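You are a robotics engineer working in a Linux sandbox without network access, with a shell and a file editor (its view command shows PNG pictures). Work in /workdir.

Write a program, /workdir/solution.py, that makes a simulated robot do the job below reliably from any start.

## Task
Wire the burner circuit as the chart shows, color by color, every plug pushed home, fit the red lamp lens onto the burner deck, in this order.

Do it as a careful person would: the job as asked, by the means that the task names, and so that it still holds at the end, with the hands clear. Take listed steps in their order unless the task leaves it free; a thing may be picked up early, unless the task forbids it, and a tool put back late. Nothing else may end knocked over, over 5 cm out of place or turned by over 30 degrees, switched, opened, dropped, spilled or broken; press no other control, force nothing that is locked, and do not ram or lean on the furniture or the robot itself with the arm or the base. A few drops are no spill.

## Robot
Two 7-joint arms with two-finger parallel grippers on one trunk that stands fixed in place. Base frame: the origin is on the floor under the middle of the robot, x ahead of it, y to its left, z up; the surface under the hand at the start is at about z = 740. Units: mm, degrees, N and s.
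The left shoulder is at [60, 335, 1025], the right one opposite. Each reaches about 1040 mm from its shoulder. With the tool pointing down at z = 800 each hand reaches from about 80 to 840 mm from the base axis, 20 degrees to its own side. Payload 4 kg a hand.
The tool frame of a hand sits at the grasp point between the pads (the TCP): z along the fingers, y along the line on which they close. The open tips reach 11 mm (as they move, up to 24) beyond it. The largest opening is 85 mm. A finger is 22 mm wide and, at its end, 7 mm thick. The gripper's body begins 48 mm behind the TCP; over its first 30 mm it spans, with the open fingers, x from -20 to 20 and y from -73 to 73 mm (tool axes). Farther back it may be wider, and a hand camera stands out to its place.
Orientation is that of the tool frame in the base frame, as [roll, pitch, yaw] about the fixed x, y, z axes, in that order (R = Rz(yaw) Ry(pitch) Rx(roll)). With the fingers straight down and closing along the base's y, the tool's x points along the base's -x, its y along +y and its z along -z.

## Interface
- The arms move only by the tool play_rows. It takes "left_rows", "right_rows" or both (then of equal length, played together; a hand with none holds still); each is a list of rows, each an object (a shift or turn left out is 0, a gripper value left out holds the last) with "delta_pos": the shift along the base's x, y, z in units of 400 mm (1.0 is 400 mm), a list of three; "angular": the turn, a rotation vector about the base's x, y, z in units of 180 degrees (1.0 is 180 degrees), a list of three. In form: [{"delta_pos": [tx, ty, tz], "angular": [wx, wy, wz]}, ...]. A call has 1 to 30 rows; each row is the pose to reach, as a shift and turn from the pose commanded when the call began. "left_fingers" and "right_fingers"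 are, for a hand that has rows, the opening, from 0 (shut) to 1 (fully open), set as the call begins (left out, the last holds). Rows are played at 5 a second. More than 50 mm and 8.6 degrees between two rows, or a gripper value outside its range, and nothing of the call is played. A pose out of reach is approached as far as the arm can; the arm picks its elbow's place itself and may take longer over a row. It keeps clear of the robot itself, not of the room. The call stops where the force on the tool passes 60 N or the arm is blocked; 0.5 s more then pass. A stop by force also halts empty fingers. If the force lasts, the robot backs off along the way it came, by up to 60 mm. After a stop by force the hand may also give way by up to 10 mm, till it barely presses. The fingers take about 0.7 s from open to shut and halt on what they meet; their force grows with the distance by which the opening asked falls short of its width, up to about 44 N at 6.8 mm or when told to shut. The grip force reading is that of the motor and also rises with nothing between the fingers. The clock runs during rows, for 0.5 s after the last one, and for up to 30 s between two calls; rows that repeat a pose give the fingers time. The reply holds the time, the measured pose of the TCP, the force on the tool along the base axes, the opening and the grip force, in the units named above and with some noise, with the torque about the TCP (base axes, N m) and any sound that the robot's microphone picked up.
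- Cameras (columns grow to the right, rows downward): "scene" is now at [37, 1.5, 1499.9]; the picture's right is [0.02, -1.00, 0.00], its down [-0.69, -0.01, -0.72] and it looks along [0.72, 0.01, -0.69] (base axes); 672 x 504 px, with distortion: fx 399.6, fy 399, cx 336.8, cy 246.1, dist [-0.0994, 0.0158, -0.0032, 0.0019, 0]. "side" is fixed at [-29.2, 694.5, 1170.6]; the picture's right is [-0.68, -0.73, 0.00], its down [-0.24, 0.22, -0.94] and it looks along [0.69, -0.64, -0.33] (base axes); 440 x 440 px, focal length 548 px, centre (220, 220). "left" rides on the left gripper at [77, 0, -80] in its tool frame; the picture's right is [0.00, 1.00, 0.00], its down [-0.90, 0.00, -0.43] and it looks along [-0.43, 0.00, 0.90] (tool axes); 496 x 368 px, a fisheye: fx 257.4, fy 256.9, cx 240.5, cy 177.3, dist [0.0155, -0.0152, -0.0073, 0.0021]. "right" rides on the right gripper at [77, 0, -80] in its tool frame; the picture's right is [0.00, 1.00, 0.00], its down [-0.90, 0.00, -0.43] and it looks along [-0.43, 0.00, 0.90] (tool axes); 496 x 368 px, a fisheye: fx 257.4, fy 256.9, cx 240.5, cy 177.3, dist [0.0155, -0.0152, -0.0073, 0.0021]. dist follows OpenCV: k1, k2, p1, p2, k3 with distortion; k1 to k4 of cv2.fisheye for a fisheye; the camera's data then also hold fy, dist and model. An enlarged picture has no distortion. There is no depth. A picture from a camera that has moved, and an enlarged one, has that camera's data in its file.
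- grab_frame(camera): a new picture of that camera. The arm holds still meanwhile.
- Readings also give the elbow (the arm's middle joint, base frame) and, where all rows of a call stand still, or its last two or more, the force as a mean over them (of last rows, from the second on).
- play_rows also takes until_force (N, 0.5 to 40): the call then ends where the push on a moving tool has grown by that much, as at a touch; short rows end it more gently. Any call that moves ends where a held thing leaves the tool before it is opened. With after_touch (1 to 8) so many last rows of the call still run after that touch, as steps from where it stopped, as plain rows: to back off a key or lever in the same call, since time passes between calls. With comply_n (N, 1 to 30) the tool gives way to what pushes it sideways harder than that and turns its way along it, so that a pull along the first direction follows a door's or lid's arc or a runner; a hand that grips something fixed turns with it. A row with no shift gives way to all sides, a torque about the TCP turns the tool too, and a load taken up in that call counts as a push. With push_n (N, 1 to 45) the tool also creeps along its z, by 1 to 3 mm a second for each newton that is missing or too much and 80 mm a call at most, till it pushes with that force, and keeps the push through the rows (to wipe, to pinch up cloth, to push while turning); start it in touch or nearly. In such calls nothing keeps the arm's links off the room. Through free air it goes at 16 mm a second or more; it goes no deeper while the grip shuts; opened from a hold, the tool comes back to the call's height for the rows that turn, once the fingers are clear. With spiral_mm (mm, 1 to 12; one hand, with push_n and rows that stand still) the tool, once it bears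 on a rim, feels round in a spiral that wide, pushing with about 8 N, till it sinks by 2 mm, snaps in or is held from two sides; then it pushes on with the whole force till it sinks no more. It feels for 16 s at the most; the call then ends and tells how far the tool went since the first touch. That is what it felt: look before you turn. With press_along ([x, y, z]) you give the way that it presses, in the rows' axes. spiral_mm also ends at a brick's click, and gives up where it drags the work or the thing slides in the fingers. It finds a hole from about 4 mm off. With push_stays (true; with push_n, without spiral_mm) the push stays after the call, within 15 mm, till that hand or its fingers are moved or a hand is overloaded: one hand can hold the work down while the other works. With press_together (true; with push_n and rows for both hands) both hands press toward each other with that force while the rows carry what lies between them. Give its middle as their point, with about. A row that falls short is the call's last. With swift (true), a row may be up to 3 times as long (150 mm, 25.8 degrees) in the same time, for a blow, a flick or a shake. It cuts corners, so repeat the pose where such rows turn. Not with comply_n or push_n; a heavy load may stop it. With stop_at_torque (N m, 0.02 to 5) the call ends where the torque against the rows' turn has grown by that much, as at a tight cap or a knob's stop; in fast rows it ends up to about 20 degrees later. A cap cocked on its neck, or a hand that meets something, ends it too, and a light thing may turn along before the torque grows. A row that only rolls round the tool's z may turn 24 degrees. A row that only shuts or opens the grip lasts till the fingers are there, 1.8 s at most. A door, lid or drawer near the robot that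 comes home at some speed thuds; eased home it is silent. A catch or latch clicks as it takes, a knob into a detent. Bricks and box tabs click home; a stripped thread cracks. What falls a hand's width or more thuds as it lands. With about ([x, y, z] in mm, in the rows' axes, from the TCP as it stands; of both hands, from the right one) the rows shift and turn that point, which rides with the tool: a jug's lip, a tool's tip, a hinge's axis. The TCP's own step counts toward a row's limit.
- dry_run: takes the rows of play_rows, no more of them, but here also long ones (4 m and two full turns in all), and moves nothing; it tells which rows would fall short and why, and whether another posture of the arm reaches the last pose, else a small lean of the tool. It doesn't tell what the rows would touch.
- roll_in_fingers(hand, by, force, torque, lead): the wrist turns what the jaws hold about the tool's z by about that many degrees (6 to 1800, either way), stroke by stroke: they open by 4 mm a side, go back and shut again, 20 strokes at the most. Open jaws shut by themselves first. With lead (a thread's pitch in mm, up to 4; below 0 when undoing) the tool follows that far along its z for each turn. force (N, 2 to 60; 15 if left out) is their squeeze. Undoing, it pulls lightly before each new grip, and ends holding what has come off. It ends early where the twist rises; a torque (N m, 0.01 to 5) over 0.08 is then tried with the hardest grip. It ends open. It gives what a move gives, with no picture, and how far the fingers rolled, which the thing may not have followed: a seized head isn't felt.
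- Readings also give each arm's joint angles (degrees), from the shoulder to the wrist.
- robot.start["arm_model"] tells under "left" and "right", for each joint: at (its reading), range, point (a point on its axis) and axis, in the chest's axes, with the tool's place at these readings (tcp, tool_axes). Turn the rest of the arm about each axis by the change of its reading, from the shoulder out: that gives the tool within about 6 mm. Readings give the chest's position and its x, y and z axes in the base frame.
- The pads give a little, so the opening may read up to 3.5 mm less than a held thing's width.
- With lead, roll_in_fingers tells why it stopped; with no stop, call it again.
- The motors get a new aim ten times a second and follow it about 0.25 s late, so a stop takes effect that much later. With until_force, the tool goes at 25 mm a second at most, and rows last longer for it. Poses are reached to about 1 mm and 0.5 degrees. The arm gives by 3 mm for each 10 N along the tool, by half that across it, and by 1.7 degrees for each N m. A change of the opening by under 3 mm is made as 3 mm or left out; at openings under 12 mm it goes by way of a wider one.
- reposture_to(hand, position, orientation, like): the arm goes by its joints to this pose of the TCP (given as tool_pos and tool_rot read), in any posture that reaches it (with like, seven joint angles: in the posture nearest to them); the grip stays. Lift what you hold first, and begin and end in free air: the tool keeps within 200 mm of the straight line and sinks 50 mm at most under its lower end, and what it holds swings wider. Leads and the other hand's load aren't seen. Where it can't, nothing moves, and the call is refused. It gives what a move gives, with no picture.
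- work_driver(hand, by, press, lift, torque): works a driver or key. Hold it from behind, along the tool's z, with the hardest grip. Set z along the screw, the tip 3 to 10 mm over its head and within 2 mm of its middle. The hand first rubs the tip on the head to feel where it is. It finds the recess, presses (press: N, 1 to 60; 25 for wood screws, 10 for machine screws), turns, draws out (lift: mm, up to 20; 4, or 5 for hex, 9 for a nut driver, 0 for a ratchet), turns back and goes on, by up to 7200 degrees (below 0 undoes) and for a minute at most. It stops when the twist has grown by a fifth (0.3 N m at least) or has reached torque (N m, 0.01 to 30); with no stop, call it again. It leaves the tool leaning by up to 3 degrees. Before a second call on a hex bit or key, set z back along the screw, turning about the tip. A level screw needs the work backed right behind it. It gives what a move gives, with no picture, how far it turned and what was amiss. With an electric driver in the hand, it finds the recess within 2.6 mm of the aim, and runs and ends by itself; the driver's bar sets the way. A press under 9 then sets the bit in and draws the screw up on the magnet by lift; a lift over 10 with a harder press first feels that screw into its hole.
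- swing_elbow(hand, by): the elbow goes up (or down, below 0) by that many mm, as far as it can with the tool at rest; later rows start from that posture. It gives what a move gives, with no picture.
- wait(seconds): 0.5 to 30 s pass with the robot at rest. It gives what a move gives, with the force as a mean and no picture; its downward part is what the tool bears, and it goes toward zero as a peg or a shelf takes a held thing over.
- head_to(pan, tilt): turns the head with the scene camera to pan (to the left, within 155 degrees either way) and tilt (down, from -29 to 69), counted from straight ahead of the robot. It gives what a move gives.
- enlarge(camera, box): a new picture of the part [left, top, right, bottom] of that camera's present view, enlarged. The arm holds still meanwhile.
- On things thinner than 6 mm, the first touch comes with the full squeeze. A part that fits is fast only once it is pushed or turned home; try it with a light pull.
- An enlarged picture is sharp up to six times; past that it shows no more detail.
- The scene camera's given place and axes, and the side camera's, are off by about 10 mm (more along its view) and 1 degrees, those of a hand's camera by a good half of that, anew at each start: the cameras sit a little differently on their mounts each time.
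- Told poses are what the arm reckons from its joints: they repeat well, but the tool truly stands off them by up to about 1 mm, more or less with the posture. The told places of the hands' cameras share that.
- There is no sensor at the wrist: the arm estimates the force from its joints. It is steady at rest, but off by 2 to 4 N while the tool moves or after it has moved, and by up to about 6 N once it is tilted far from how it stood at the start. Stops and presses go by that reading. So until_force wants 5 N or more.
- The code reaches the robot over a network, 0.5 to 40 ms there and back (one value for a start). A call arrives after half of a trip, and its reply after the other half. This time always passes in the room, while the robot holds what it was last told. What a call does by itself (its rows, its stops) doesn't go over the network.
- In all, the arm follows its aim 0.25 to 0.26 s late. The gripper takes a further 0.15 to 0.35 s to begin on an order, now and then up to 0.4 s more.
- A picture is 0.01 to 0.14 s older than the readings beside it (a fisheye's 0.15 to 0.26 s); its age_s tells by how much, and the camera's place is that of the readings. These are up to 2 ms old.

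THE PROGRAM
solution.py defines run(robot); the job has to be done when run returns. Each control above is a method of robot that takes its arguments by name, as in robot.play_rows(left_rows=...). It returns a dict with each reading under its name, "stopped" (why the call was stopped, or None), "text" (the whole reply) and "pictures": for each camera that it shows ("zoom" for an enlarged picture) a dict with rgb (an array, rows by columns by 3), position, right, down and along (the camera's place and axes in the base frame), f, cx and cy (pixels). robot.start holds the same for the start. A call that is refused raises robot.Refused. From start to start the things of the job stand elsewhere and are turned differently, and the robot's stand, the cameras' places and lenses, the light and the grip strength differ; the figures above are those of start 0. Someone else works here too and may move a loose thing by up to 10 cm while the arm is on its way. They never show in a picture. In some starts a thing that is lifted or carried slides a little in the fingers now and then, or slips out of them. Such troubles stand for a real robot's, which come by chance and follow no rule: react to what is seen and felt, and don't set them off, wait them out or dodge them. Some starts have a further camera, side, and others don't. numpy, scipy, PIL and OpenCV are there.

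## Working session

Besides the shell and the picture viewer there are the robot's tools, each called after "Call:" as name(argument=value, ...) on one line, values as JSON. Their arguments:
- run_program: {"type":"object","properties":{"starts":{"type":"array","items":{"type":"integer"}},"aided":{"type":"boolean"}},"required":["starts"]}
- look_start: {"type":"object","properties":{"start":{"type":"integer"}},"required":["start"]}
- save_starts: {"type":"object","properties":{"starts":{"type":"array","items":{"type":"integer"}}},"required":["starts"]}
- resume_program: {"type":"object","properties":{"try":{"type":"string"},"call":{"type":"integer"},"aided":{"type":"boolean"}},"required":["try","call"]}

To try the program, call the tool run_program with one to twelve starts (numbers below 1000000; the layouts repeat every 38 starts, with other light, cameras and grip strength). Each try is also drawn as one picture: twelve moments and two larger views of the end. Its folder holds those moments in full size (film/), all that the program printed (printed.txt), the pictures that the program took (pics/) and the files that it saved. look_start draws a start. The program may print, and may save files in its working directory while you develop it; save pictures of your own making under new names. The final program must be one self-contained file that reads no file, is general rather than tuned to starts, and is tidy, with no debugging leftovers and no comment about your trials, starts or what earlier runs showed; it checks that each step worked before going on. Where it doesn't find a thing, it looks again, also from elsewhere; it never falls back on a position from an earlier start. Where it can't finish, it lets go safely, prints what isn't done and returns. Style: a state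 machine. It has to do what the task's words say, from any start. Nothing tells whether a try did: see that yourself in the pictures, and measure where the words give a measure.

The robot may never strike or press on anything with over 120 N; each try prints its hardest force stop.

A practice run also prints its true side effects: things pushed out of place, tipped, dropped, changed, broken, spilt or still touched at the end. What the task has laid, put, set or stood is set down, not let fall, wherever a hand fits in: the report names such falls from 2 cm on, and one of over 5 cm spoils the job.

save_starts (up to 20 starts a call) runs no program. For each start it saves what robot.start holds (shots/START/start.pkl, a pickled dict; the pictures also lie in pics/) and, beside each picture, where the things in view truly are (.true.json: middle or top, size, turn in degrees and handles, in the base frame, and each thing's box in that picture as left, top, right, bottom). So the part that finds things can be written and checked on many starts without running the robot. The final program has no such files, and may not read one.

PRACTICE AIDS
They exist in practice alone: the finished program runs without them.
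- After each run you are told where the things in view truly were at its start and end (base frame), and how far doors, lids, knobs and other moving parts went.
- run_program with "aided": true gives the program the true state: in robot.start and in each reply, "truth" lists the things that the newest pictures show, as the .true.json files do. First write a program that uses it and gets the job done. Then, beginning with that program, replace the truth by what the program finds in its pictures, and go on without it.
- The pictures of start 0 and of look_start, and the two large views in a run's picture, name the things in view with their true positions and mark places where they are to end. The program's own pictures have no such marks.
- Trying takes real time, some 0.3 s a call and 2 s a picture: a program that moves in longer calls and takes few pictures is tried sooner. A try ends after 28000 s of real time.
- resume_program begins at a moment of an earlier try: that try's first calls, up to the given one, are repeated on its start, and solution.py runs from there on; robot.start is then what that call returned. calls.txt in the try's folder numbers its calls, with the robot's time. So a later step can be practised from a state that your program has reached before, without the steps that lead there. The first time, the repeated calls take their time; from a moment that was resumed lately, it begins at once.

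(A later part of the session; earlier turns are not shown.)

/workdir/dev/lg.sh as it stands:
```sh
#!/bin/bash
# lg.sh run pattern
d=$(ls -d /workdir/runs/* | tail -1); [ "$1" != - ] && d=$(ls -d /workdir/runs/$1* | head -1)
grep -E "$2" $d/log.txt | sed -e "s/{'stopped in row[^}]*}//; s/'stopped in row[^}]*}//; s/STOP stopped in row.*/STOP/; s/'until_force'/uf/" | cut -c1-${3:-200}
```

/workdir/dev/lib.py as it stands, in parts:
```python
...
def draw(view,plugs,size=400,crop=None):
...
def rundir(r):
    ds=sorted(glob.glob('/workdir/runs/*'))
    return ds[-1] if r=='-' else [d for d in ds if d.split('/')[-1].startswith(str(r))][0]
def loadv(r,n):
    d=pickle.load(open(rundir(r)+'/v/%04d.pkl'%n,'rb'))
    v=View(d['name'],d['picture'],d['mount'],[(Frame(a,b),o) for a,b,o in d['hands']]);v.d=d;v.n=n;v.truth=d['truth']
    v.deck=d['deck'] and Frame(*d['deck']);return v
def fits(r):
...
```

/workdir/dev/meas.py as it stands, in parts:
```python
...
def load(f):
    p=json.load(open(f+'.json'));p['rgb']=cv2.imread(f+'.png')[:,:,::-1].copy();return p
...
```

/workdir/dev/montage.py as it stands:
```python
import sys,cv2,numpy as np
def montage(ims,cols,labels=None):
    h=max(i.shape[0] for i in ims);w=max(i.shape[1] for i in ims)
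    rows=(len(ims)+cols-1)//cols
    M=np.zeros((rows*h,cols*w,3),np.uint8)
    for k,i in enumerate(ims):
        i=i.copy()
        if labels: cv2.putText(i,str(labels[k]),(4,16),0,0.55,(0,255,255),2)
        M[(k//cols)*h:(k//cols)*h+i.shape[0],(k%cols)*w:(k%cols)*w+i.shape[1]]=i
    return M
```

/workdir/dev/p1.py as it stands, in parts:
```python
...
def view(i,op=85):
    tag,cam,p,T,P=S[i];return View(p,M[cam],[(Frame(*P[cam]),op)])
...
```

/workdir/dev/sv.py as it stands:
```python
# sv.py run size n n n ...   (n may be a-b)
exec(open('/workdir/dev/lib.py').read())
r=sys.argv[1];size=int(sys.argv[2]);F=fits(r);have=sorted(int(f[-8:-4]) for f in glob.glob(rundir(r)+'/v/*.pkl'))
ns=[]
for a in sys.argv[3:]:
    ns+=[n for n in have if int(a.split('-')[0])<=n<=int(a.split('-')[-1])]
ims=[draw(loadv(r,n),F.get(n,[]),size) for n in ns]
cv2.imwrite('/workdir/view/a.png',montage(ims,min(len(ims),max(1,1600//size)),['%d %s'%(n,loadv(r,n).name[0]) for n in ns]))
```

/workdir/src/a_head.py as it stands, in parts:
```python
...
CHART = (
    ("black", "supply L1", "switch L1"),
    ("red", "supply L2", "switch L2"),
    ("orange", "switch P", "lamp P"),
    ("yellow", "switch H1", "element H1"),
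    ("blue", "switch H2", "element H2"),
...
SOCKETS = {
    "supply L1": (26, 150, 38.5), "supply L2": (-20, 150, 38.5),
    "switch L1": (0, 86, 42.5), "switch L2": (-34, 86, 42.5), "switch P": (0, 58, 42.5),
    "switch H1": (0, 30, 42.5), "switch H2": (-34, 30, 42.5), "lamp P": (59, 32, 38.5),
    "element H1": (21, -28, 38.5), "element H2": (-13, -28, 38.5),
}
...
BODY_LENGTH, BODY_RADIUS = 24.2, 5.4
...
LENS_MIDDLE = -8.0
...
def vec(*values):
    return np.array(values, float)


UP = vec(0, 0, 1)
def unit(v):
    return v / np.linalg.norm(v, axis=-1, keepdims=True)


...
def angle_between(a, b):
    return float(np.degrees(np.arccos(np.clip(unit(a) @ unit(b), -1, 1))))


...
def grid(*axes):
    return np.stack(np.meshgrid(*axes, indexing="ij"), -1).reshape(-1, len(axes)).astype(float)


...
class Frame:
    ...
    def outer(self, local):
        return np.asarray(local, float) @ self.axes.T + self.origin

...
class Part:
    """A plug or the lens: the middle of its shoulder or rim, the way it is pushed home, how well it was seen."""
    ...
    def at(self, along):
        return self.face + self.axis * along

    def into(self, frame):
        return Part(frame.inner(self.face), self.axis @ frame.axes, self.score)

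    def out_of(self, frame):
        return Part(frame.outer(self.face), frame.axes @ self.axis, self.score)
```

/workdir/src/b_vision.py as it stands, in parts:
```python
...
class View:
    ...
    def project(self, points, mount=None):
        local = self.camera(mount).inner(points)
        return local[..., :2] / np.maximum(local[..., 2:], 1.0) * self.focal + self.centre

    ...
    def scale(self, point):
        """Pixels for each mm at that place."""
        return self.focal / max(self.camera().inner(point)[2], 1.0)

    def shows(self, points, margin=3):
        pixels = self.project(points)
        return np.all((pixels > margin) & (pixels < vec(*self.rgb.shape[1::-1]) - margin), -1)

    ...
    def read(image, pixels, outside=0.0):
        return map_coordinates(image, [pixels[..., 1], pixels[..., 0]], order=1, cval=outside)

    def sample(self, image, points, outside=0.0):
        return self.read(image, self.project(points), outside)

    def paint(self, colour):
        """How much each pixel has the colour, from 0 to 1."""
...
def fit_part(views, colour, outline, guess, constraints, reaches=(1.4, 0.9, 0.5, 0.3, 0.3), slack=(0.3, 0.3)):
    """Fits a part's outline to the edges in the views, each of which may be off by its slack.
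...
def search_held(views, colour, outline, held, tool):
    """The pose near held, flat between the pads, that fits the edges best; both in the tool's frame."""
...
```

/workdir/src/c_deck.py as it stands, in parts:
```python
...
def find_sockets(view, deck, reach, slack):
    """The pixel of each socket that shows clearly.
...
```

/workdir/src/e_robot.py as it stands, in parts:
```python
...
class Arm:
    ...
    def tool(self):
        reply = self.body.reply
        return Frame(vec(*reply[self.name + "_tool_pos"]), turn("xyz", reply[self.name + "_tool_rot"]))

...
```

```bash
cd /workdir && python - <<'E'
exec(open('/workdir/dev/lib.py').read())
ims=[];lab=[]
for r,ns in (('021_start1',(570,581,595)),):
  F=fits(r)
  for n in ns:
    v=loadv(r,n); ims.append(draw(v,F.get(n,[]),500)); lab.append(str(n))
    ims.append(cv2.resize((np.clip(v.rgb[:,:,::-1]/255,0,1)**0.5*255).astype(np.uint8),(500,500))); lab.append('gamma')
cv2.imwrite('/workdir/view/a.png',montage(ims,3,lab))
E
dev/lg.sh 021_start4 "." 200 | grep -B8 -A14 "TROUBLE" | cut -c1-170
```

```text
  #377 488s play L[479.  -74.7 979.7] F[-2. -2.  3.] w10.8 R[ 478.7 -215.1  980.2] F[ 2. -2.  0.] w10.8   
  #378 489s play L[478.1 -74.8 930.6] F[-2. -2.  2.] w10.8 R[ 478.  -214.6  930.9] F[ 3. -2.  1.] w10.8   
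  #379 490s play L[470.1 -89.3 931.3] F[-0.  1.  2.] w10.8 R[ 471.  -199.2  930.9] F[ 3. -3. -0.] w10.8   
   > fit_part 0.2s [380, 381] [478.2 -95.8 907.8] tilt 0.4 az 109 s0.40 err[ 0.2  0.2 -0.2] truetilt 0
   > fit_part 0.2s [382, 383] [ 478.9 -192.4  908.6] tilt 0.4 az 205 s0.57 err[-0.1  0.6 -0.4] truetilt 0
== insert_plug yellow after #383
  #384 494s play L[608.1  25.8 933.1] F[-2. -2. -1.] w10.8 R[ 611.4 -131.3  926.6] F[ 1. -1.  0.] w10.8   
  #385 496s play L[638.1  25.5 843.3] F[-2. -1.  2.] w10.8 REL[ 0.   0.2 28. ] R[ 611.1 -130.5  904. ] F[ 4. -2.  2.] w10.8   
!! TROUBLE insert_plug the yellow plug has moved in the fingers
== recover yellow after #386
== measure_plugs yellow after #386
  #387 498s play L[637.9  25.5 943.3] F[-1. -3.  0.] w10.8 R[ 611.  -131.   942.3] F[ 2. -1.  2.] w10.8   
  #388 500s play L[600.7  20.7 943. ] F[-0. -1.  2.] w10.3 R[600.9 -88.8 941.9] F[ 1. -3.  1.] w10.8   
   > fit_part 0.2s [389, 390] [608.8  14.2 920.8] tilt 0.2 az 32 s0.93 err[0.8 0.2 0.8] truetilt 0
   > fit_part 0.2s [391, 392] [608.3 -82.7 920.3] tilt 0.8 az 34 s0.75 err[ 0.3 -0.7  0.3] truetilt 0
== insert_plug yellow after #392
  #393 503s play L[607.8  25.4 932.2] F[-2. -1. -0.] w10.3 R[ 610.6 -130.7  926.7] F[2. 0. 1.] w10.8   
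  #394 505s play L[638.   25.8 841.6] F[-2. -3.  1.] w10.3 REL[-0.1  0.5 27.6] R[ 610.9 -130.8  903.8] F[ 0. -2.  2.] w10.8   
   > fit_part 0.1s [395] [648.6  26.1 819.7] tilt 0.2 az 310 s0.93 err[0.6 0.1 1.7] truetilt 0
   > socket_shift 0.0s (395, array([-0. ,  0.3,  0.3]))
  #396 507s play L[638.2  25.4 829.6] F[-2.  0.  4.] w10.3 REL[ 0.2  0.3 15.8]   
  #397 509s play L[637.7  25.3 824.3] F[-1. -1.  6.] w10.3 REL[-0.3  0.2 10.5] {'push_n': 7}  
  #398 511s play L[637.8  25.4 818.2] F[-7.  2. 18.] w10.3 REL[0.  0.4 4.5] {'push_n': 18}  
--
  #484 615s play L[478.5 -74.7 980.5] F[-3. -2.  1.] w10.3 R[ 478.6 -214.3  980.5] F[ 2. -4. -1.] w10.8   
  #485 616s play L[478.5 -74.6 931.2] F[-1. -1.  2.] w10.3 R[ 478.8 -214.5  930.5] F[ 1. -3.  1.] w10.8   
  #486 617s play L[470.3 -90.  931. ] F[-1.  0.  1.] w10.3 R[ 470.4 -199.2  931.3] F[ 2. -2. -0.] w10.8   
   > fit_part 0.2s [487, 488] [478.  -96.3 908.3] tilt 0.6 az 102 s0.33 err[-0.  -0.3 -0.7] truetilt 1
   > fit_part 0.2s [489, 490] [ 478.5 -192.4  909.1] tilt 0.3 az 210 s0.54 err[0.5 0.6 0.1] truetilt 0
== insert_plug blue after #490
  #491 621s play L[574.   26.6 932.6] F[-2. -2.  1.] w10.3 R[ 577.2 -130.9  926. ] F[-0. -3. -0.] w10.8   
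  #492 623s play L[604.3  26.  842. ] F[-2. -0.  3.] w10.3 REL[-0.3 -0.4 27.5] R[ 577.3 -130.8  903.8] F[ 3. -2.  1.] w10.8   
!! TROUBLE insert_plug the blue plug has moved in the fingers
== recover blue after #493
== measure_plugs blue after #493
  #494 624s play L[604.5  26.7 942.7] F[-2. -1.  0.] w10.3 R[ 577.  -130.5  942. ] F[ 2. -2. -0.] w10.8   
  #495 626s play L[567.   21.  942.7] F[-0. -0.  2.] w10.3 R[566.4 -88.2 941.6] F[ 2. -4.  0.] w10.8   
   > fit_part 0.2s [496, 497] [575.2  14.2 921. ] tilt 0.2 az 36 s0.92 err[ 0.2 -0.8  1. ] truetilt 1
   > fit_part 0.2s [498, 499] [574.2 -82.1 919.7] tilt 0.3 az 16 s0.69 err[ 0.2 -0.1  0.7] truetilt 0
== insert_plug blue after #499
  #500 630s play L[573.8  26.4 932. ] F[-2. -1.  2.] w10.3 R[ 576.9 -130.8  926.4] F[ 1. -1.  1.] w10.8   
  #501 632s play L[604.1  26.1 841.9] F[-1. -1.  4.] w10.3 REL[ 0.1 -0.4 28.4] R[ 577.2 -130.6  903.9] F[ 2. -2.  1.] w10.8   
   > fit_part 0.1s [502] [614.7  25.5 820.2] tilt 0.1 az 313 s1.00 err[0.7 0.5 1.2] truetilt 1
   > socket_shift 0.0s (502, array([0.1, 0.3, 0.3]))
  #503 633s play L[603.9  26.4 829.8] F[-2. -1.  2.] w10.3 REL[-0.1  0.3 16.3]   
  #504 636s play L[604.3  26.3 823.5] F[-3.  0.  6.] w10.3 REL[ 0.4  0.2 10. ] {'push_n': 7}  
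  #505 638s play L[603.9  26.5 818.2] F[-6.  4. 17.] w10.3 REL[0.2 0.4 4.7] {'push_n': 18}  
```

View /workdir/view/a.png

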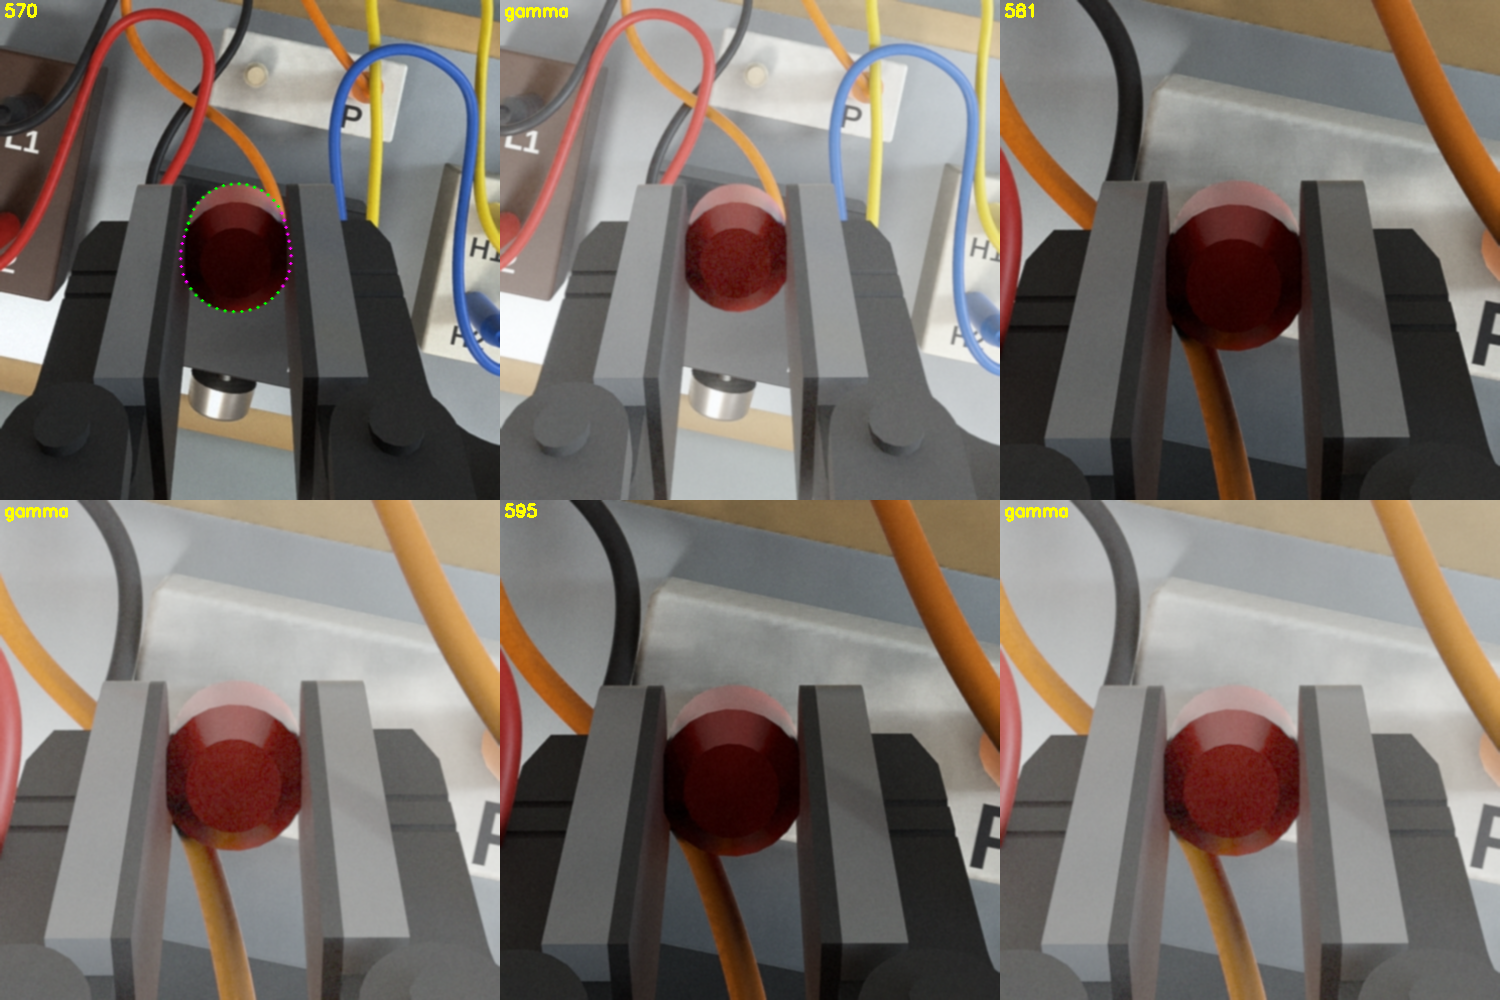

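```bash
cd /workdir && python dev/sv.py 021_start4 520 380-383 386 389 487-488 493
```

```text
(no output)
```

View /workdir/view/a.png

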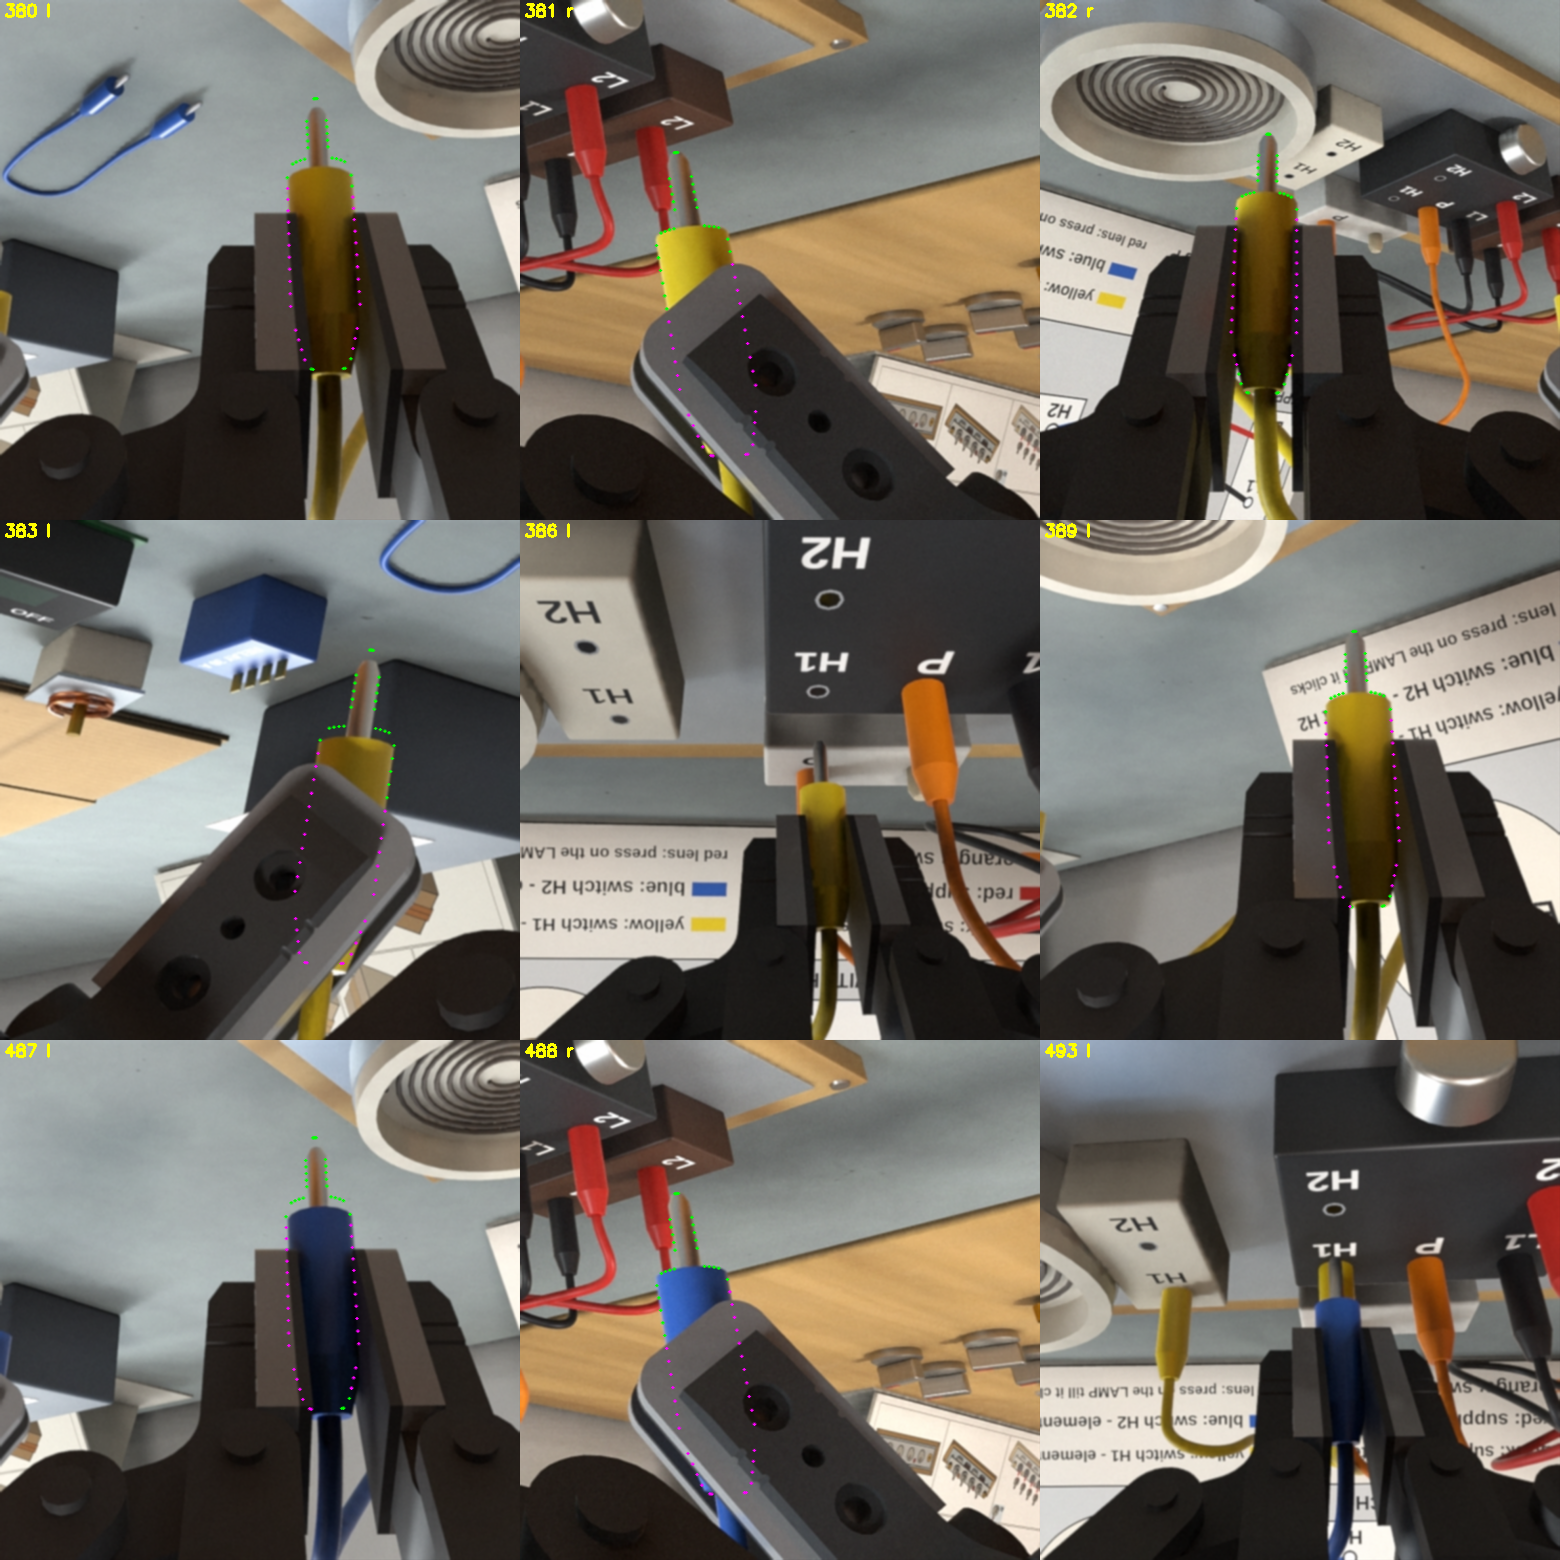

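```bash
cd /workdir && for d in runs/020* runs/021*; do echo $d spirals $(grep -c spiral_mm $d/log.txt); grep -E "push_n': 18" $d/log.txt | sed -E 's/.*(F\[[^]]*\]).*(REL\[[^]]*\]).*/\1\2/' | tr -d '.' | tr -s ' ' | sed -E 's/REL.*//' | tr '\n' ' '; echo; grep -A12 "== measure_plugs" $d/log.txt | grep fit_part | grep -oE "s[01]\.[0-9]+" | tr '\n' ' '; echo; done
```

```text
runs/020_start2 spirals 0
F[-6 4 18] F[-6 -5 18] F[-4 2 18] F[-6 -5 18] F[-2 1 17] F[-5 -4 18] F[-4 3 16] F[-5 -5 19] F[-1 2 14] F[-3 -4 17] F[-6 -4 18] 
s0.52 s0.57 s0.88 s0.52 s0.94 s1.00 s0.52 s0.48 s0.94 s0.46 s0.79 s0.72 s0.48 s0.41 s0.87 
runs/021_start1 spirals 0
F[-4 3 17] F[-2 -2 16] F[-4 2 18] F[-2 -1 15] F[-4 2 18] F[-3 -2 18] F[-3 1 18] F[-2 -2 17] F[-5 2 17] F[-3 -1 15] F[-5 -4 17] 
s0.93 s0.54 s0.97 s0.89 s1.00 s0.97 s0.89 s1.00 s1.00 s1.00 s1.00 s0.97 s0.86 s1.00 s0.94 
runs/021_start3 spirals 0
F[-5 2 18] F[-5 -5 16] F[-4 1 17] F[-6 -7 18] 
s0.76 s0.86 s1.00 s0.71 s1.00 s0.90 
runs/021_start4 spirals 0
F[-6 2 16] F[-4 -6 18] F[-6 2 19] F[-3 -5 18] F[-7 1 18] F[-4 -6 18] F[-7 2 18] F[-4 -6 18] F[-6 4 17] F[-3 -7 18] F[-4 -5 18] 
s0.41 s0.44 s0.61 s0.62 s0.69 s0.39 s0.44 s0.59 s0.50 s0.40 s0.57 s0.93 s0.75 s0.93 s0.33 s0.54 s0.92 s0.69 s1.00 
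runs/021_start5 spirals 0
F[-6 6 18] F[-3 -5 18] F[-5 5 18] F[-2 -6 17] F[-5 4 17] F[-4 -6 18] F[-5 5 17] F[-4 -3 17] F[-4 5 18] F[-3 -2 18] F[-4 -6 18] 
s0.86 s0.86 s0.97 s0.82 s1.00 s0.97 s0.89 s0.96 s0.88 s0.88 s1.00 s0.97 s0.93 s1.00 s0.97 
runs/021_start8 spirals 0
F[-2 3 17] F[-4 -6 19] F[-1 3 18] F[-5 -8 19] F[-3 5 16] F[-2 -5 15] F[-3 3 17] F[-3 -5 17] F[-2 5 18] F[-4 -8 18] F[-5 -7 18] 
s0.82 s0.72 s0.82 s0.75 s0.94 s0.66 s0.68 s0.88 s0.85 s1.00 s0.94 s0.59 s0.86 s0.97 s1.00 
```

```bash
cd /workdir && cat > dev/m2.py <<'E'
exec(open('/workdir/dev/lib.py').read())
def pairs(r):
    out=[]
    with open(rundir(r)+'/fits.pkl','rb') as f:
        try:
            while True:
                ns,ps,l=pickle.load(f)
                if len(ns)==2 and loadv(r,ns[0]).d['state'] in('measure_plugs','fit_lens'): out.append((ns,Part(*ps[0]),l))
        except EOFError: return out
def fit(views,colour,outline,tool,known,doubt,reaches,slack):
    def constraints(fit):
        local = fit.into(tool)
        return np.concatenate([(local.face - known.face) / vec(doubt, 0.6, doubt),(local.axis - known.axis) / vec(doubt / 30, 0.02, doubt / 30)])
    return fit_part(views,colour,outline,known.out_of(tool),constraints,reaches,slack).into(tool)
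rng=np.random.default_rng(0)
for r in sys.argv[1:]:
    row=[]
    for ns,p,l in pairs(r):
        views=[loadv(r,n) for n in ns]; tool=views[0].hands[0 if views[0].name=='left' else 1][0]
        col=views[0].d['colour']; o=lens_outline if l else plug_outline
        old=p.into(tool); start=Part(old.face*[1,0,1]+rng.normal(0,1,3)*[1,0,1],unit(old.axis*[1,0,1]))
        g=search_held(views,col,o,start,tool)
        a=fit(views,col,o,tool,g,2.0,(1.2,0.8,0.5,0.3,0.3),(0.1,0.8))
        d=(a.out_of(tool).face-p.face)
        row.append('%.2f>%.2f(%.1f,%.1f,%.1f;%.1f)'%(p.score,a.score,*d,angle_between(a.axis,old.axis)))
    print(r,' '.join(row))
E
python dev/m2.py 020_start2 021_start4 021_start8 021_start1
```

```text
020_start2 0.52>0.94(0.1,-0.0,-0.2;2.4) 0.57>0.86(0.3,0.3,-0.2;0.5) 0.52>0.91(-0.1,0.0,-0.1;0.6) 0.94>0.97(0.1,-0.0,0.1;0.5) 0.52>0.88(0.2,-0.2,-0.4;3.6) 0.48>1.00(0.2,0.2,0.4;0.2) 0.46>0.92(0.1,-0.1,-0.2;2.6) 0.79>1.00(0.2,0.0,0.1;0.6) 0.48>0.92(0.1,-0.1,-0.3;3.3) 0.41>1.00(0.1,0.1,0.5;0.1) 0.80>0.91(-0.0,0.0,-0.0;0.1)
021_start4 0.41>0.86(0.5,-0.4,1.3;0.3) 0.44>0.88(-0.3,-0.2,0.2;0.1) 0.62>0.93(0.5,-0.3,0.9;0.3) 0.69>0.97(0.1,0.1,-0.3;2.3) 0.44>0.86(0.5,-0.4,1.3;0.1) 0.59>0.94(-0.1,-0.1,0.1;0.5) 0.40>0.90(0.4,-0.3,1.4;0.2) 0.57>0.88(-0.5,-0.4,0.4;0.1) 0.93>0.89(0.1,-0.0,0.1;0.2) 0.75>0.81(0.1,0.2,-0.3;1.0) 0.33>0.89(0.6,-0.3,1.5;0.6) 0.54>0.94(-0.4,-0.3,0.3;0.1) 0.92>0.96(0.2,-0.0,0.1;0.4) 0.69>0.81(0.0,0.1,-0.2;0.2) 0.44>0.88(-0.1,-0.0,-0.2;0.1)
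021_start8 0.82>0.79(0.2,-0.2,-0.1;0.1) 0.72>0.72(0.2,0.2,-0.1;0.0) 0.75>0.93(0.4,-0.3,-0.0;2.1) 0.94>1.00(0.0,0.0,-0.1;0.1) 0.68>0.85(0.4,-0.3,-0.1;1.5) 0.88>1.00(0.4,0.3,-0.3;0.1) 1.00>1.00(0.2,-0.2,-0.1;0.1) 0.94>1.00(0.2,0.2,-0.1;0.0) 0.86>0.86(0.2,-0.1,-0.0;0.1) 0.97>0.97(-0.0,-0.0,0.0;0.0) 0.97>0.97(-0.1,-0.0,0.0;0.1) 0.94>0.97(-0.1,-0.0,-0.0;0.2)
021_start1 0.93>0.93(0.1,-0.0,0.1;0.1) 0.54>0.82(-0.0,-0.0,0.0;0.1) 0.89>0.89(0.2,-0.1,-0.0;0.1) 1.00>1.00(0.2,0.2,-0.2;0.1) 0.89>0.86(0.2,-0.1,0.0;0.2) 1.00>1.00(0.2,0.2,-0.2;0.1) 1.00>0.93(0.3,-0.2,-0.1;0.1) 1.00>1.00(0.0,0.1,-0.1;0.1) 0.86>0.86(0.2,-0.1,-0.0;0.0) 1.00>1.00(0.0,0.1,-0.1;0.1) 1.00>1.00(0.0,0.0,0.0;0.0) 0.95>0.89(0.0,0.0,0.0;0.0) 1.00>0.95(0.0,0.0,-0.0;0.2) 1.00>0.89(0.1,0.0,0.1;0.1) 1.00>0.89(0.0,0.0,0.1;0.1) 0.97>0.97(0.0,0.0,-0.0;0.1) 0.95>0.95(0.0,-0.0,0.1;0.4) 1.00>0.90(-0.0,-0.0,0.2;0.7) 0.90>0.95(0.0,0.0,0.2;0.7)
```

```bash
cd /workdir && sed -i "s|row.append(.*|T=[t for t in views[0].truth if t['name']==col+' bullet plug']; t=min(T,key=lambda t:length(p.at(-9)-t['centre'])) if T and not l else {'tilt':-1}; row.append('%.1f>%.1f/%d'%(angle_between(p.axis,-UP),angle_between(a.out_of(tool).axis,-UP),t['tilt']))|" dev/m2.py && python dev/m2.py 020_start2 021_start4 021_start8
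```

```text
020_start2 2.5>0.1/0 0.5>0.2/0 0.6>0.1/0 0.4>0.3/0 3.6>0.4/0 1.8>1.7/2 2.2>0.4/0 0.8>0.4/0 3.3>0.3/0 0.3>0.3/0 0.1>0.3/-1
021_start4 0.2>0.2/1 0.1>0.2/0 0.1>0.2/0 1.9>0.5/0 0.6>0.5/1 1.6>1.0/1 0.4>0.3/0 0.4>0.4/0 0.2>0.1/0 0.8>0.2/0 0.6>0.4/1 0.3>0.3/0 0.2>0.3/1 0.3>0.4/0 0.2>0.1/-1
021_start8 2.4>2.5/0 0.4>0.4/0 2.2>0.1/1 0.4>0.3/0 1.3>0.2/0 0.2>0.3/0 0.5>0.4/0 0.6>0.6/1 0.2>0.1/0 2.6>2.6/2 0.3>0.2/-1 0.1>0.2/-1
```

```bash
cd /workdir && python - <<'E'
exec(open('/workdir/dev/lib.py').read())
ims=[];lab=[]
for r in ('021_start1','021_start3','021_start4','021_start5','021_start8','020_start2'):
    have=sorted(int(f[-8:-4]) for f in glob.glob(rundir(r)+'/v/*.pkl'))
    ns=[n for n in have if n<60 and loadv(r,n).name=='scene' and loadv(r,n).d['state']=='find_wire'][:3]
    xs=np.arange(400,-400,-2.5); ys=np.arange(600,-700,-2.5)
    P=grid(xs,ys,(0,)); out=np.zeros((len(xs),len(ys),3),np.uint8)
    for n in ns[::-1]:
        v=loadv(r,n); W=v.deck.outer(P); ok=v.shows(W).reshape(len(xs),len(ys))
        I=np.stack([v.sample(v.rgb[...,c],W) for c in (2,1,0)],-1).reshape(len(xs),len(ys),3).clip(0,255)
        out[ok]=I[ok]
    cv2.rectangle(out,(int((600-400)/2.5),int((400-300)/2.5)),(int((600+600)/2.5),int((400+270)/2.5)),(0,255,0),1)
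    ims.append(out);lab.append(r)
cv2.imwrite('/workdir/view/a.png',montage(ims,3,lab))
E
```

```text
(no output)
```

View /workdir/view/a.png

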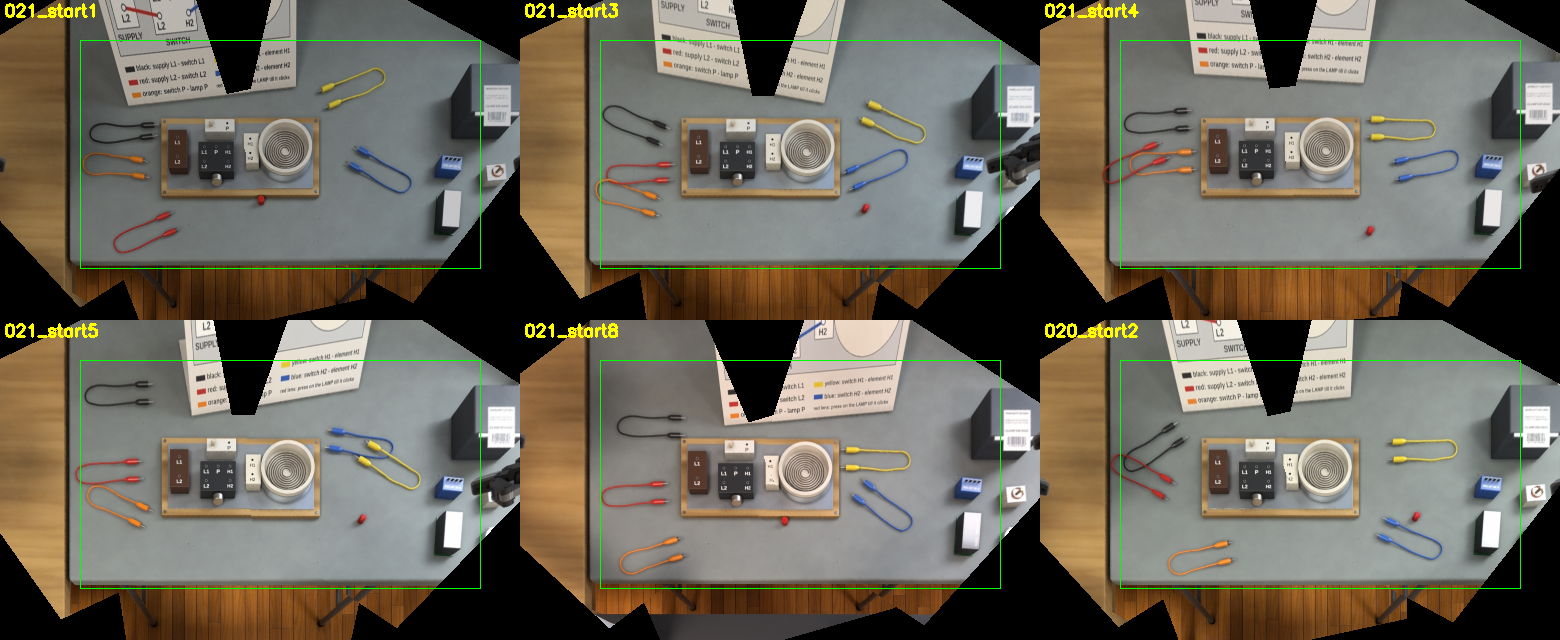

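```bash
cd /workdir && cat > dev/c1.py <<'E'
exec(open('/workdir/dev/lib.py').read())
from collections import Counter
col={s:w[0] for w in CHART for s in w[1:]}
C=Counter(); low=[]
for r in sys.argv[1:]:
    have=sorted(int(f[-8:-4]) for f in glob.glob(rundir(r)+'/v/*.pkl'))
    vs=[loadv(r,n) for n in have]; vs=[v for v in vs if v.d['state']=='check_wires']
    for i in range(0,len(vs),3):
        tri=vs[i:i+3]; seen=[find_sockets(v,v.deck,2.0,0.8) for v in tri]
        for s in SOCKETS:
            seated=s in tri[0].d['seated']; k=sum(s in x for x in seen)
            C[(seated,k)]+=1
            if seated and k: print('false empty',r,[v.n for v in tri],s,[s in x for x in seen])
            if seated:
                p=Part(tri[0].deck.outer(SOCKETS[s]),-UP)
                sc=[fit_part([v],col[s],plug_outline,p,lambda f:np.append((f.face-p.face)/0.3,(f.axis+UP)/0.02),(0.8,0.5),(0.6,)).score for v in tri]
                sh=[float(v.sample(v.paint(col[s]),np.array([p.at(-a) for a in range(3,28,2)])).mean()) for v in tri]
                low.append((max(sh),max(sc),r,tri[0].n,s,np.round(sh,2),np.round(sc,2)))
print(sorted(C.items()))
for x in sorted(low,key=lambda x:x[0])[:6]: print(x)
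for x in sorted(low,key=lambda x:x[1])[:6]: print(x)
E
python dev/c1.py 020_start2 021_start1 021_start4 021_start5 021_start8; python dev/sv.py 021_start8 530 $(python - <<'E'
exec(open('/workdir/dev/lib.py').read())
r='021_start8'
have=sorted(int(f[-8:-4]) for f in glob.glob(rundir(r)+'/v/*.pkl'))
print(*have[-4:])
E
)
```

```text
false empty 021_start8 [577, 578, 579] supply L1 [False, False, True]
[((False, 2), 51), ((False, 3), 49), ((True, 0), 199), ((True, 1), 1)]
(0.7309550046920776, 0.6551724137931034, '021_start4', 578, 'lamp P', array([0.  , 0.68, 0.73]), array([0.6 , 0.66, 0.47]))
(0.7870069146156311, 0.9137931034482759, '020_start2', 518, 'lamp P', array([0.37, 0.66, 0.79]), array([0.91, 0.65, 0.75]))
(0.8461336493492126, 0.896551724137931, '021_start1', 543, 'lamp P', array([0.  , 0.71, 0.85]), array([0.9 , 0.67, 0.76]))
(0.8984843492507935, 0.7931034482758621, '021_start8', 577, 'lamp P', array([0.22, 0.67, 0.9 ]), array([0.64, 0.79, 0.67]))
(0.9230506420135498, 0.8275862068965517, '021_start4', 528, 'lamp P', array([0.71, 0.76, 0.92]), array([0.83, 0.67, 0.47]))
(0.9560142159461975, 0.7413793103448276, '021_start1', 707, 'lamp P', array([0.96, 0.69, 0.85]), array([0.72, 0.72, 0.74]))
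(0.7309550046920776, 0.6551724137931034, '021_start4', 578, 'lamp P', array([0.  , 0.68, 0.73]), array([0.6 , 0.66, 0.47]))
(1.0, 0.6724137931034483, '021_start5', 506, 'switch L1', array([1.  , 1.  , 0.84]), array([0.66, 0.67, 0.45]))
(1.0, 0.6724137931034483, '021_start5', 558, 'switch L1', array([1.  , 1.  , 0.74]), array([0.62, 0.67, 0.36]))
(1.0, 0.6896551724137931, '020_start2', 329, 'switch L1', array([1., 1., 1.]), array([0.52, 0.69, 0.47]))
(1.0, 0.6896551724137931, '020_start2', 423, 'switch L1', array([1., 1., 1.]), array([0.47, 0.69, 0.47]))
(1.0, 0.6896551724137931, '020_start2', 518, 'switch L1', array([1.  , 1.  , 0.95]), array([0.52, 0.69, 0.48]))
```

View /workdir/view/a.png

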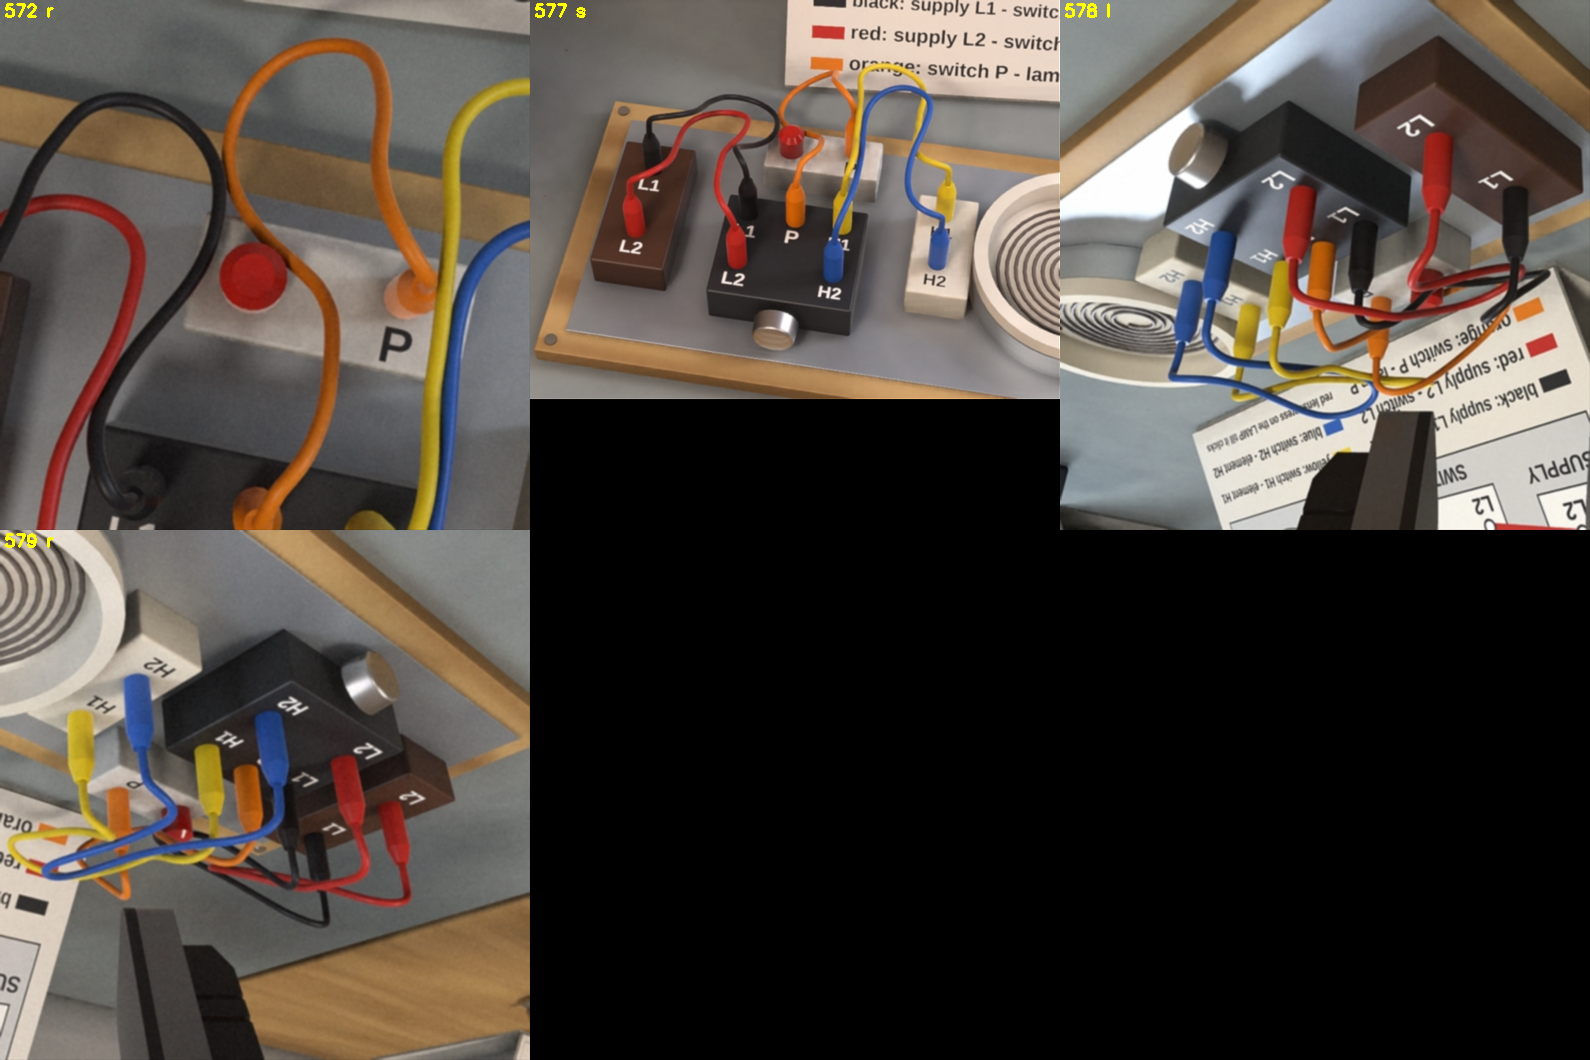

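```bash
cd /workdir && grep -B6 -A6 REFUSED runs/021_start8/log.txt | cut -c1-420; cat > dev/u1.py <<'E'
exec(open('/workdir/dev/m2.py').read().split("rng=")[0])
rng=np.random.default_rng(0)
def test(view,col,o,tool,held,marks):
    now=search_held([view],col,o,held,tool)
    b,a=(tool.outer([p.at(m) for m in marks]) for p in (held,now))
    d=abs(view.project(a)-view.project(b)).max()/view.scale(b[0])
    s0=fit([view],col,o,tool,held,0.2,(0.6,0.4,0.3),(0.1,)).score
    s1=fit([view],col,o,tool,now,0.5,(0.6,0.4,0.3),(0.1,)).score
    return d,s0,s1
for r in sys.argv[1:]:
    have=sorted(int(f[-8:-4]) for f in glob.glob(rundir(r)+'/v/*.pkl')); P=pairs(r); row=[];row2=[]
    for n in have:
        v=loadv(r,n)
        if v.name=='scene' or v.d['state'] not in('insert_plug','fit_lens') or any(n in ns for ns,_,_ in P): continue
        c=[x for x in P if x[0][0]<n and loadv(r,x[0][0]).name==v.name]
        if not c or v.hands[0 if v.name=='left' else 1][1]>17: continue
        ns,p,l=c[-1]; views=[loadv(r,k) for k in ns]; i=0 if v.name=='left' else 1
        col=v.d['colour']; o=lens_outline if l else plug_outline; t0=views[0].hands[i][0]
        held=fit(views,col,o,t0,p.into(t0),2.0,(1.2,0.8,0.5,0.3,0.3),(0.1,0.8)); marks=(LENS_MIDDLE,) if l else (0,-BODY_LENGTH)
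        row.append('%s%.1f/%.2f/%.2f'%('L' if l else '',*test(v,col,o,v.hands[i][0],held,marks)))
        sh=rng.choice([-1,1])*2.5*unit(vec(1,0,0.55))
        row2.append('%s%.1f/%.2f/%.2f'%('L' if l else '',*test(v,col,o,v.hands[i][0],Part(held.face+sh,held.axis),marks)))
    print(r,' '.join(row)); print('   moved:',' '.join(row2))
E
python dev/u1.py 021_start1 021_start4 021_start8
```

```text
  #431 564s play R[ 448.4 -198.6  776.8] F[-2. -3.  2.] w22.5   
  #432 566s play R[ 448.1 -198.6  764.6] F[-1. -2.  2.] w22.5 {'until_force': 8}  
  #433 567s play R[ 448.1 -198.7  764.5] F[-1. -2.  3.] w10.8   
  #434 569s play R[ 447.9 -199.3  815.1] F[-1. -2.  2.] w10.8   
  #435 571s play R[ 455.3 -189.5 1080.9] F[-0. -2. -1.] w10.8   
  #436 573s play R[ 369.  -189.1 1099.5] F[ 0. -1.  2.] w10.8   
  #437 REFUSED reposture_to was refused: it found no way there; nothing moved
!! TROUBLE lift_wire reposture_to was refused: it found no way there; nothing moved
== recover blue after #437
== hang_wire blue after #437
  #438 574s play L[ 325.9  484.9 1060.4] F[ 2.  0. -1.] w20.1   
  #439 575s repo L[ 379.9  440.  1019.6] F[0. 1. 1.] w20.1 q[ -73   85 -146  117   62  107  164]   
  #440 580s play R[ 319.4 -137.7 1098.8] F[-1. -4.  1.] w10.8   
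021_start1 0.6/1.00/0.91 1.1/0.94/0.91 0.3/0.97/0.91 1.0/0.81/0.82 0.5/1.00/0.71 0.6/0.81/0.85 0.2/0.97/0.77 0.8/0.82/0.79 0.7/0.97/0.91 0.8/1.00/0.97 L1.8/0.84/0.44 L1.4/0.80/0.39 L1.7/0.73/0.29 L2.2/0.90/0.61 L1.7/0.83/0.46 L1.7/0.74/0.58 L1.7/0.80/0.55 L1.8/0.83/0.46 L1.2/0.87/0.44
   moved: 2.5/0.35/0.91 1.7/0.50/0.97 2.4/0.41/0.85 3.7/0.35/0.82 3.3/0.52/0.83 3.3/0.33/0.85 2.8/0.53/0.68 3.3/0.19/0.76 3.4/0.48/0.91 2.4/0.20/0.97 L4.2/0.06/0.48 L3.9/0.03/0.39 L4.3/0.06/0.40 L4.7/0.06/0.56 L4.2/0.06/0.44 L4.2/0.06/0.38 L4.2/0.06/0.38 L4.3/0.06/0.42 L3.7/0.06/0.58
021_start4 0.9/1.00/1.04 1.0/0.90/0.84 0.5/0.73/0.82 0.8/0.43/1.00 0.9/0.71/0.65 0.4/0.81/0.97 0.6/0.93/0.83 0.2/0.93/0.96 0.7/0.81/0.94 0.4/0.96/0.92 0.5/1.00/1.00 0.7/0.94/0.76 L0.2/0.82/0.82
   moved: 1.8/0.37/1.00 3.7/0.36/0.74 2.5/0.39/0.82 1.9/0.41/0.97 3.5/0.17/0.70 2.9/0.34/0.97 2.3/0.29/0.83 3.0/0.37/0.96 3.4/0.37/0.85 3.1/0.38/0.96 2.4/0.40/0.85 2.5/0.27/1.00 L2.7/0.07/0.82
021_start8 0.5/0.82/0.82 0.6/0.94/0.91 1.0/0.81/0.97 0.3/0.84/0.84 0.5/0.97/0.97 0.1/0.94/1.00 0.8/0.59/0.82 0.1/0.97/0.85 0.4/1.00/1.00 1.0/0.97/0.97 L1.6/0.97/0.60 L0.1/0.94/0.94
   moved: 3.2/0.45/0.82 2.5/0.35/0.91 3.8/0.25/0.97 2.8/0.35/0.88 3.3/0.38/0.97 2.9/0.29/0.94 3.5/0.39/0.82 3.0/0.29/0.88 3.1/0.48/0.70 3.7/0.34/0.97 L0.9/0.39/0.81 L2.5/0.45/0.94
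```

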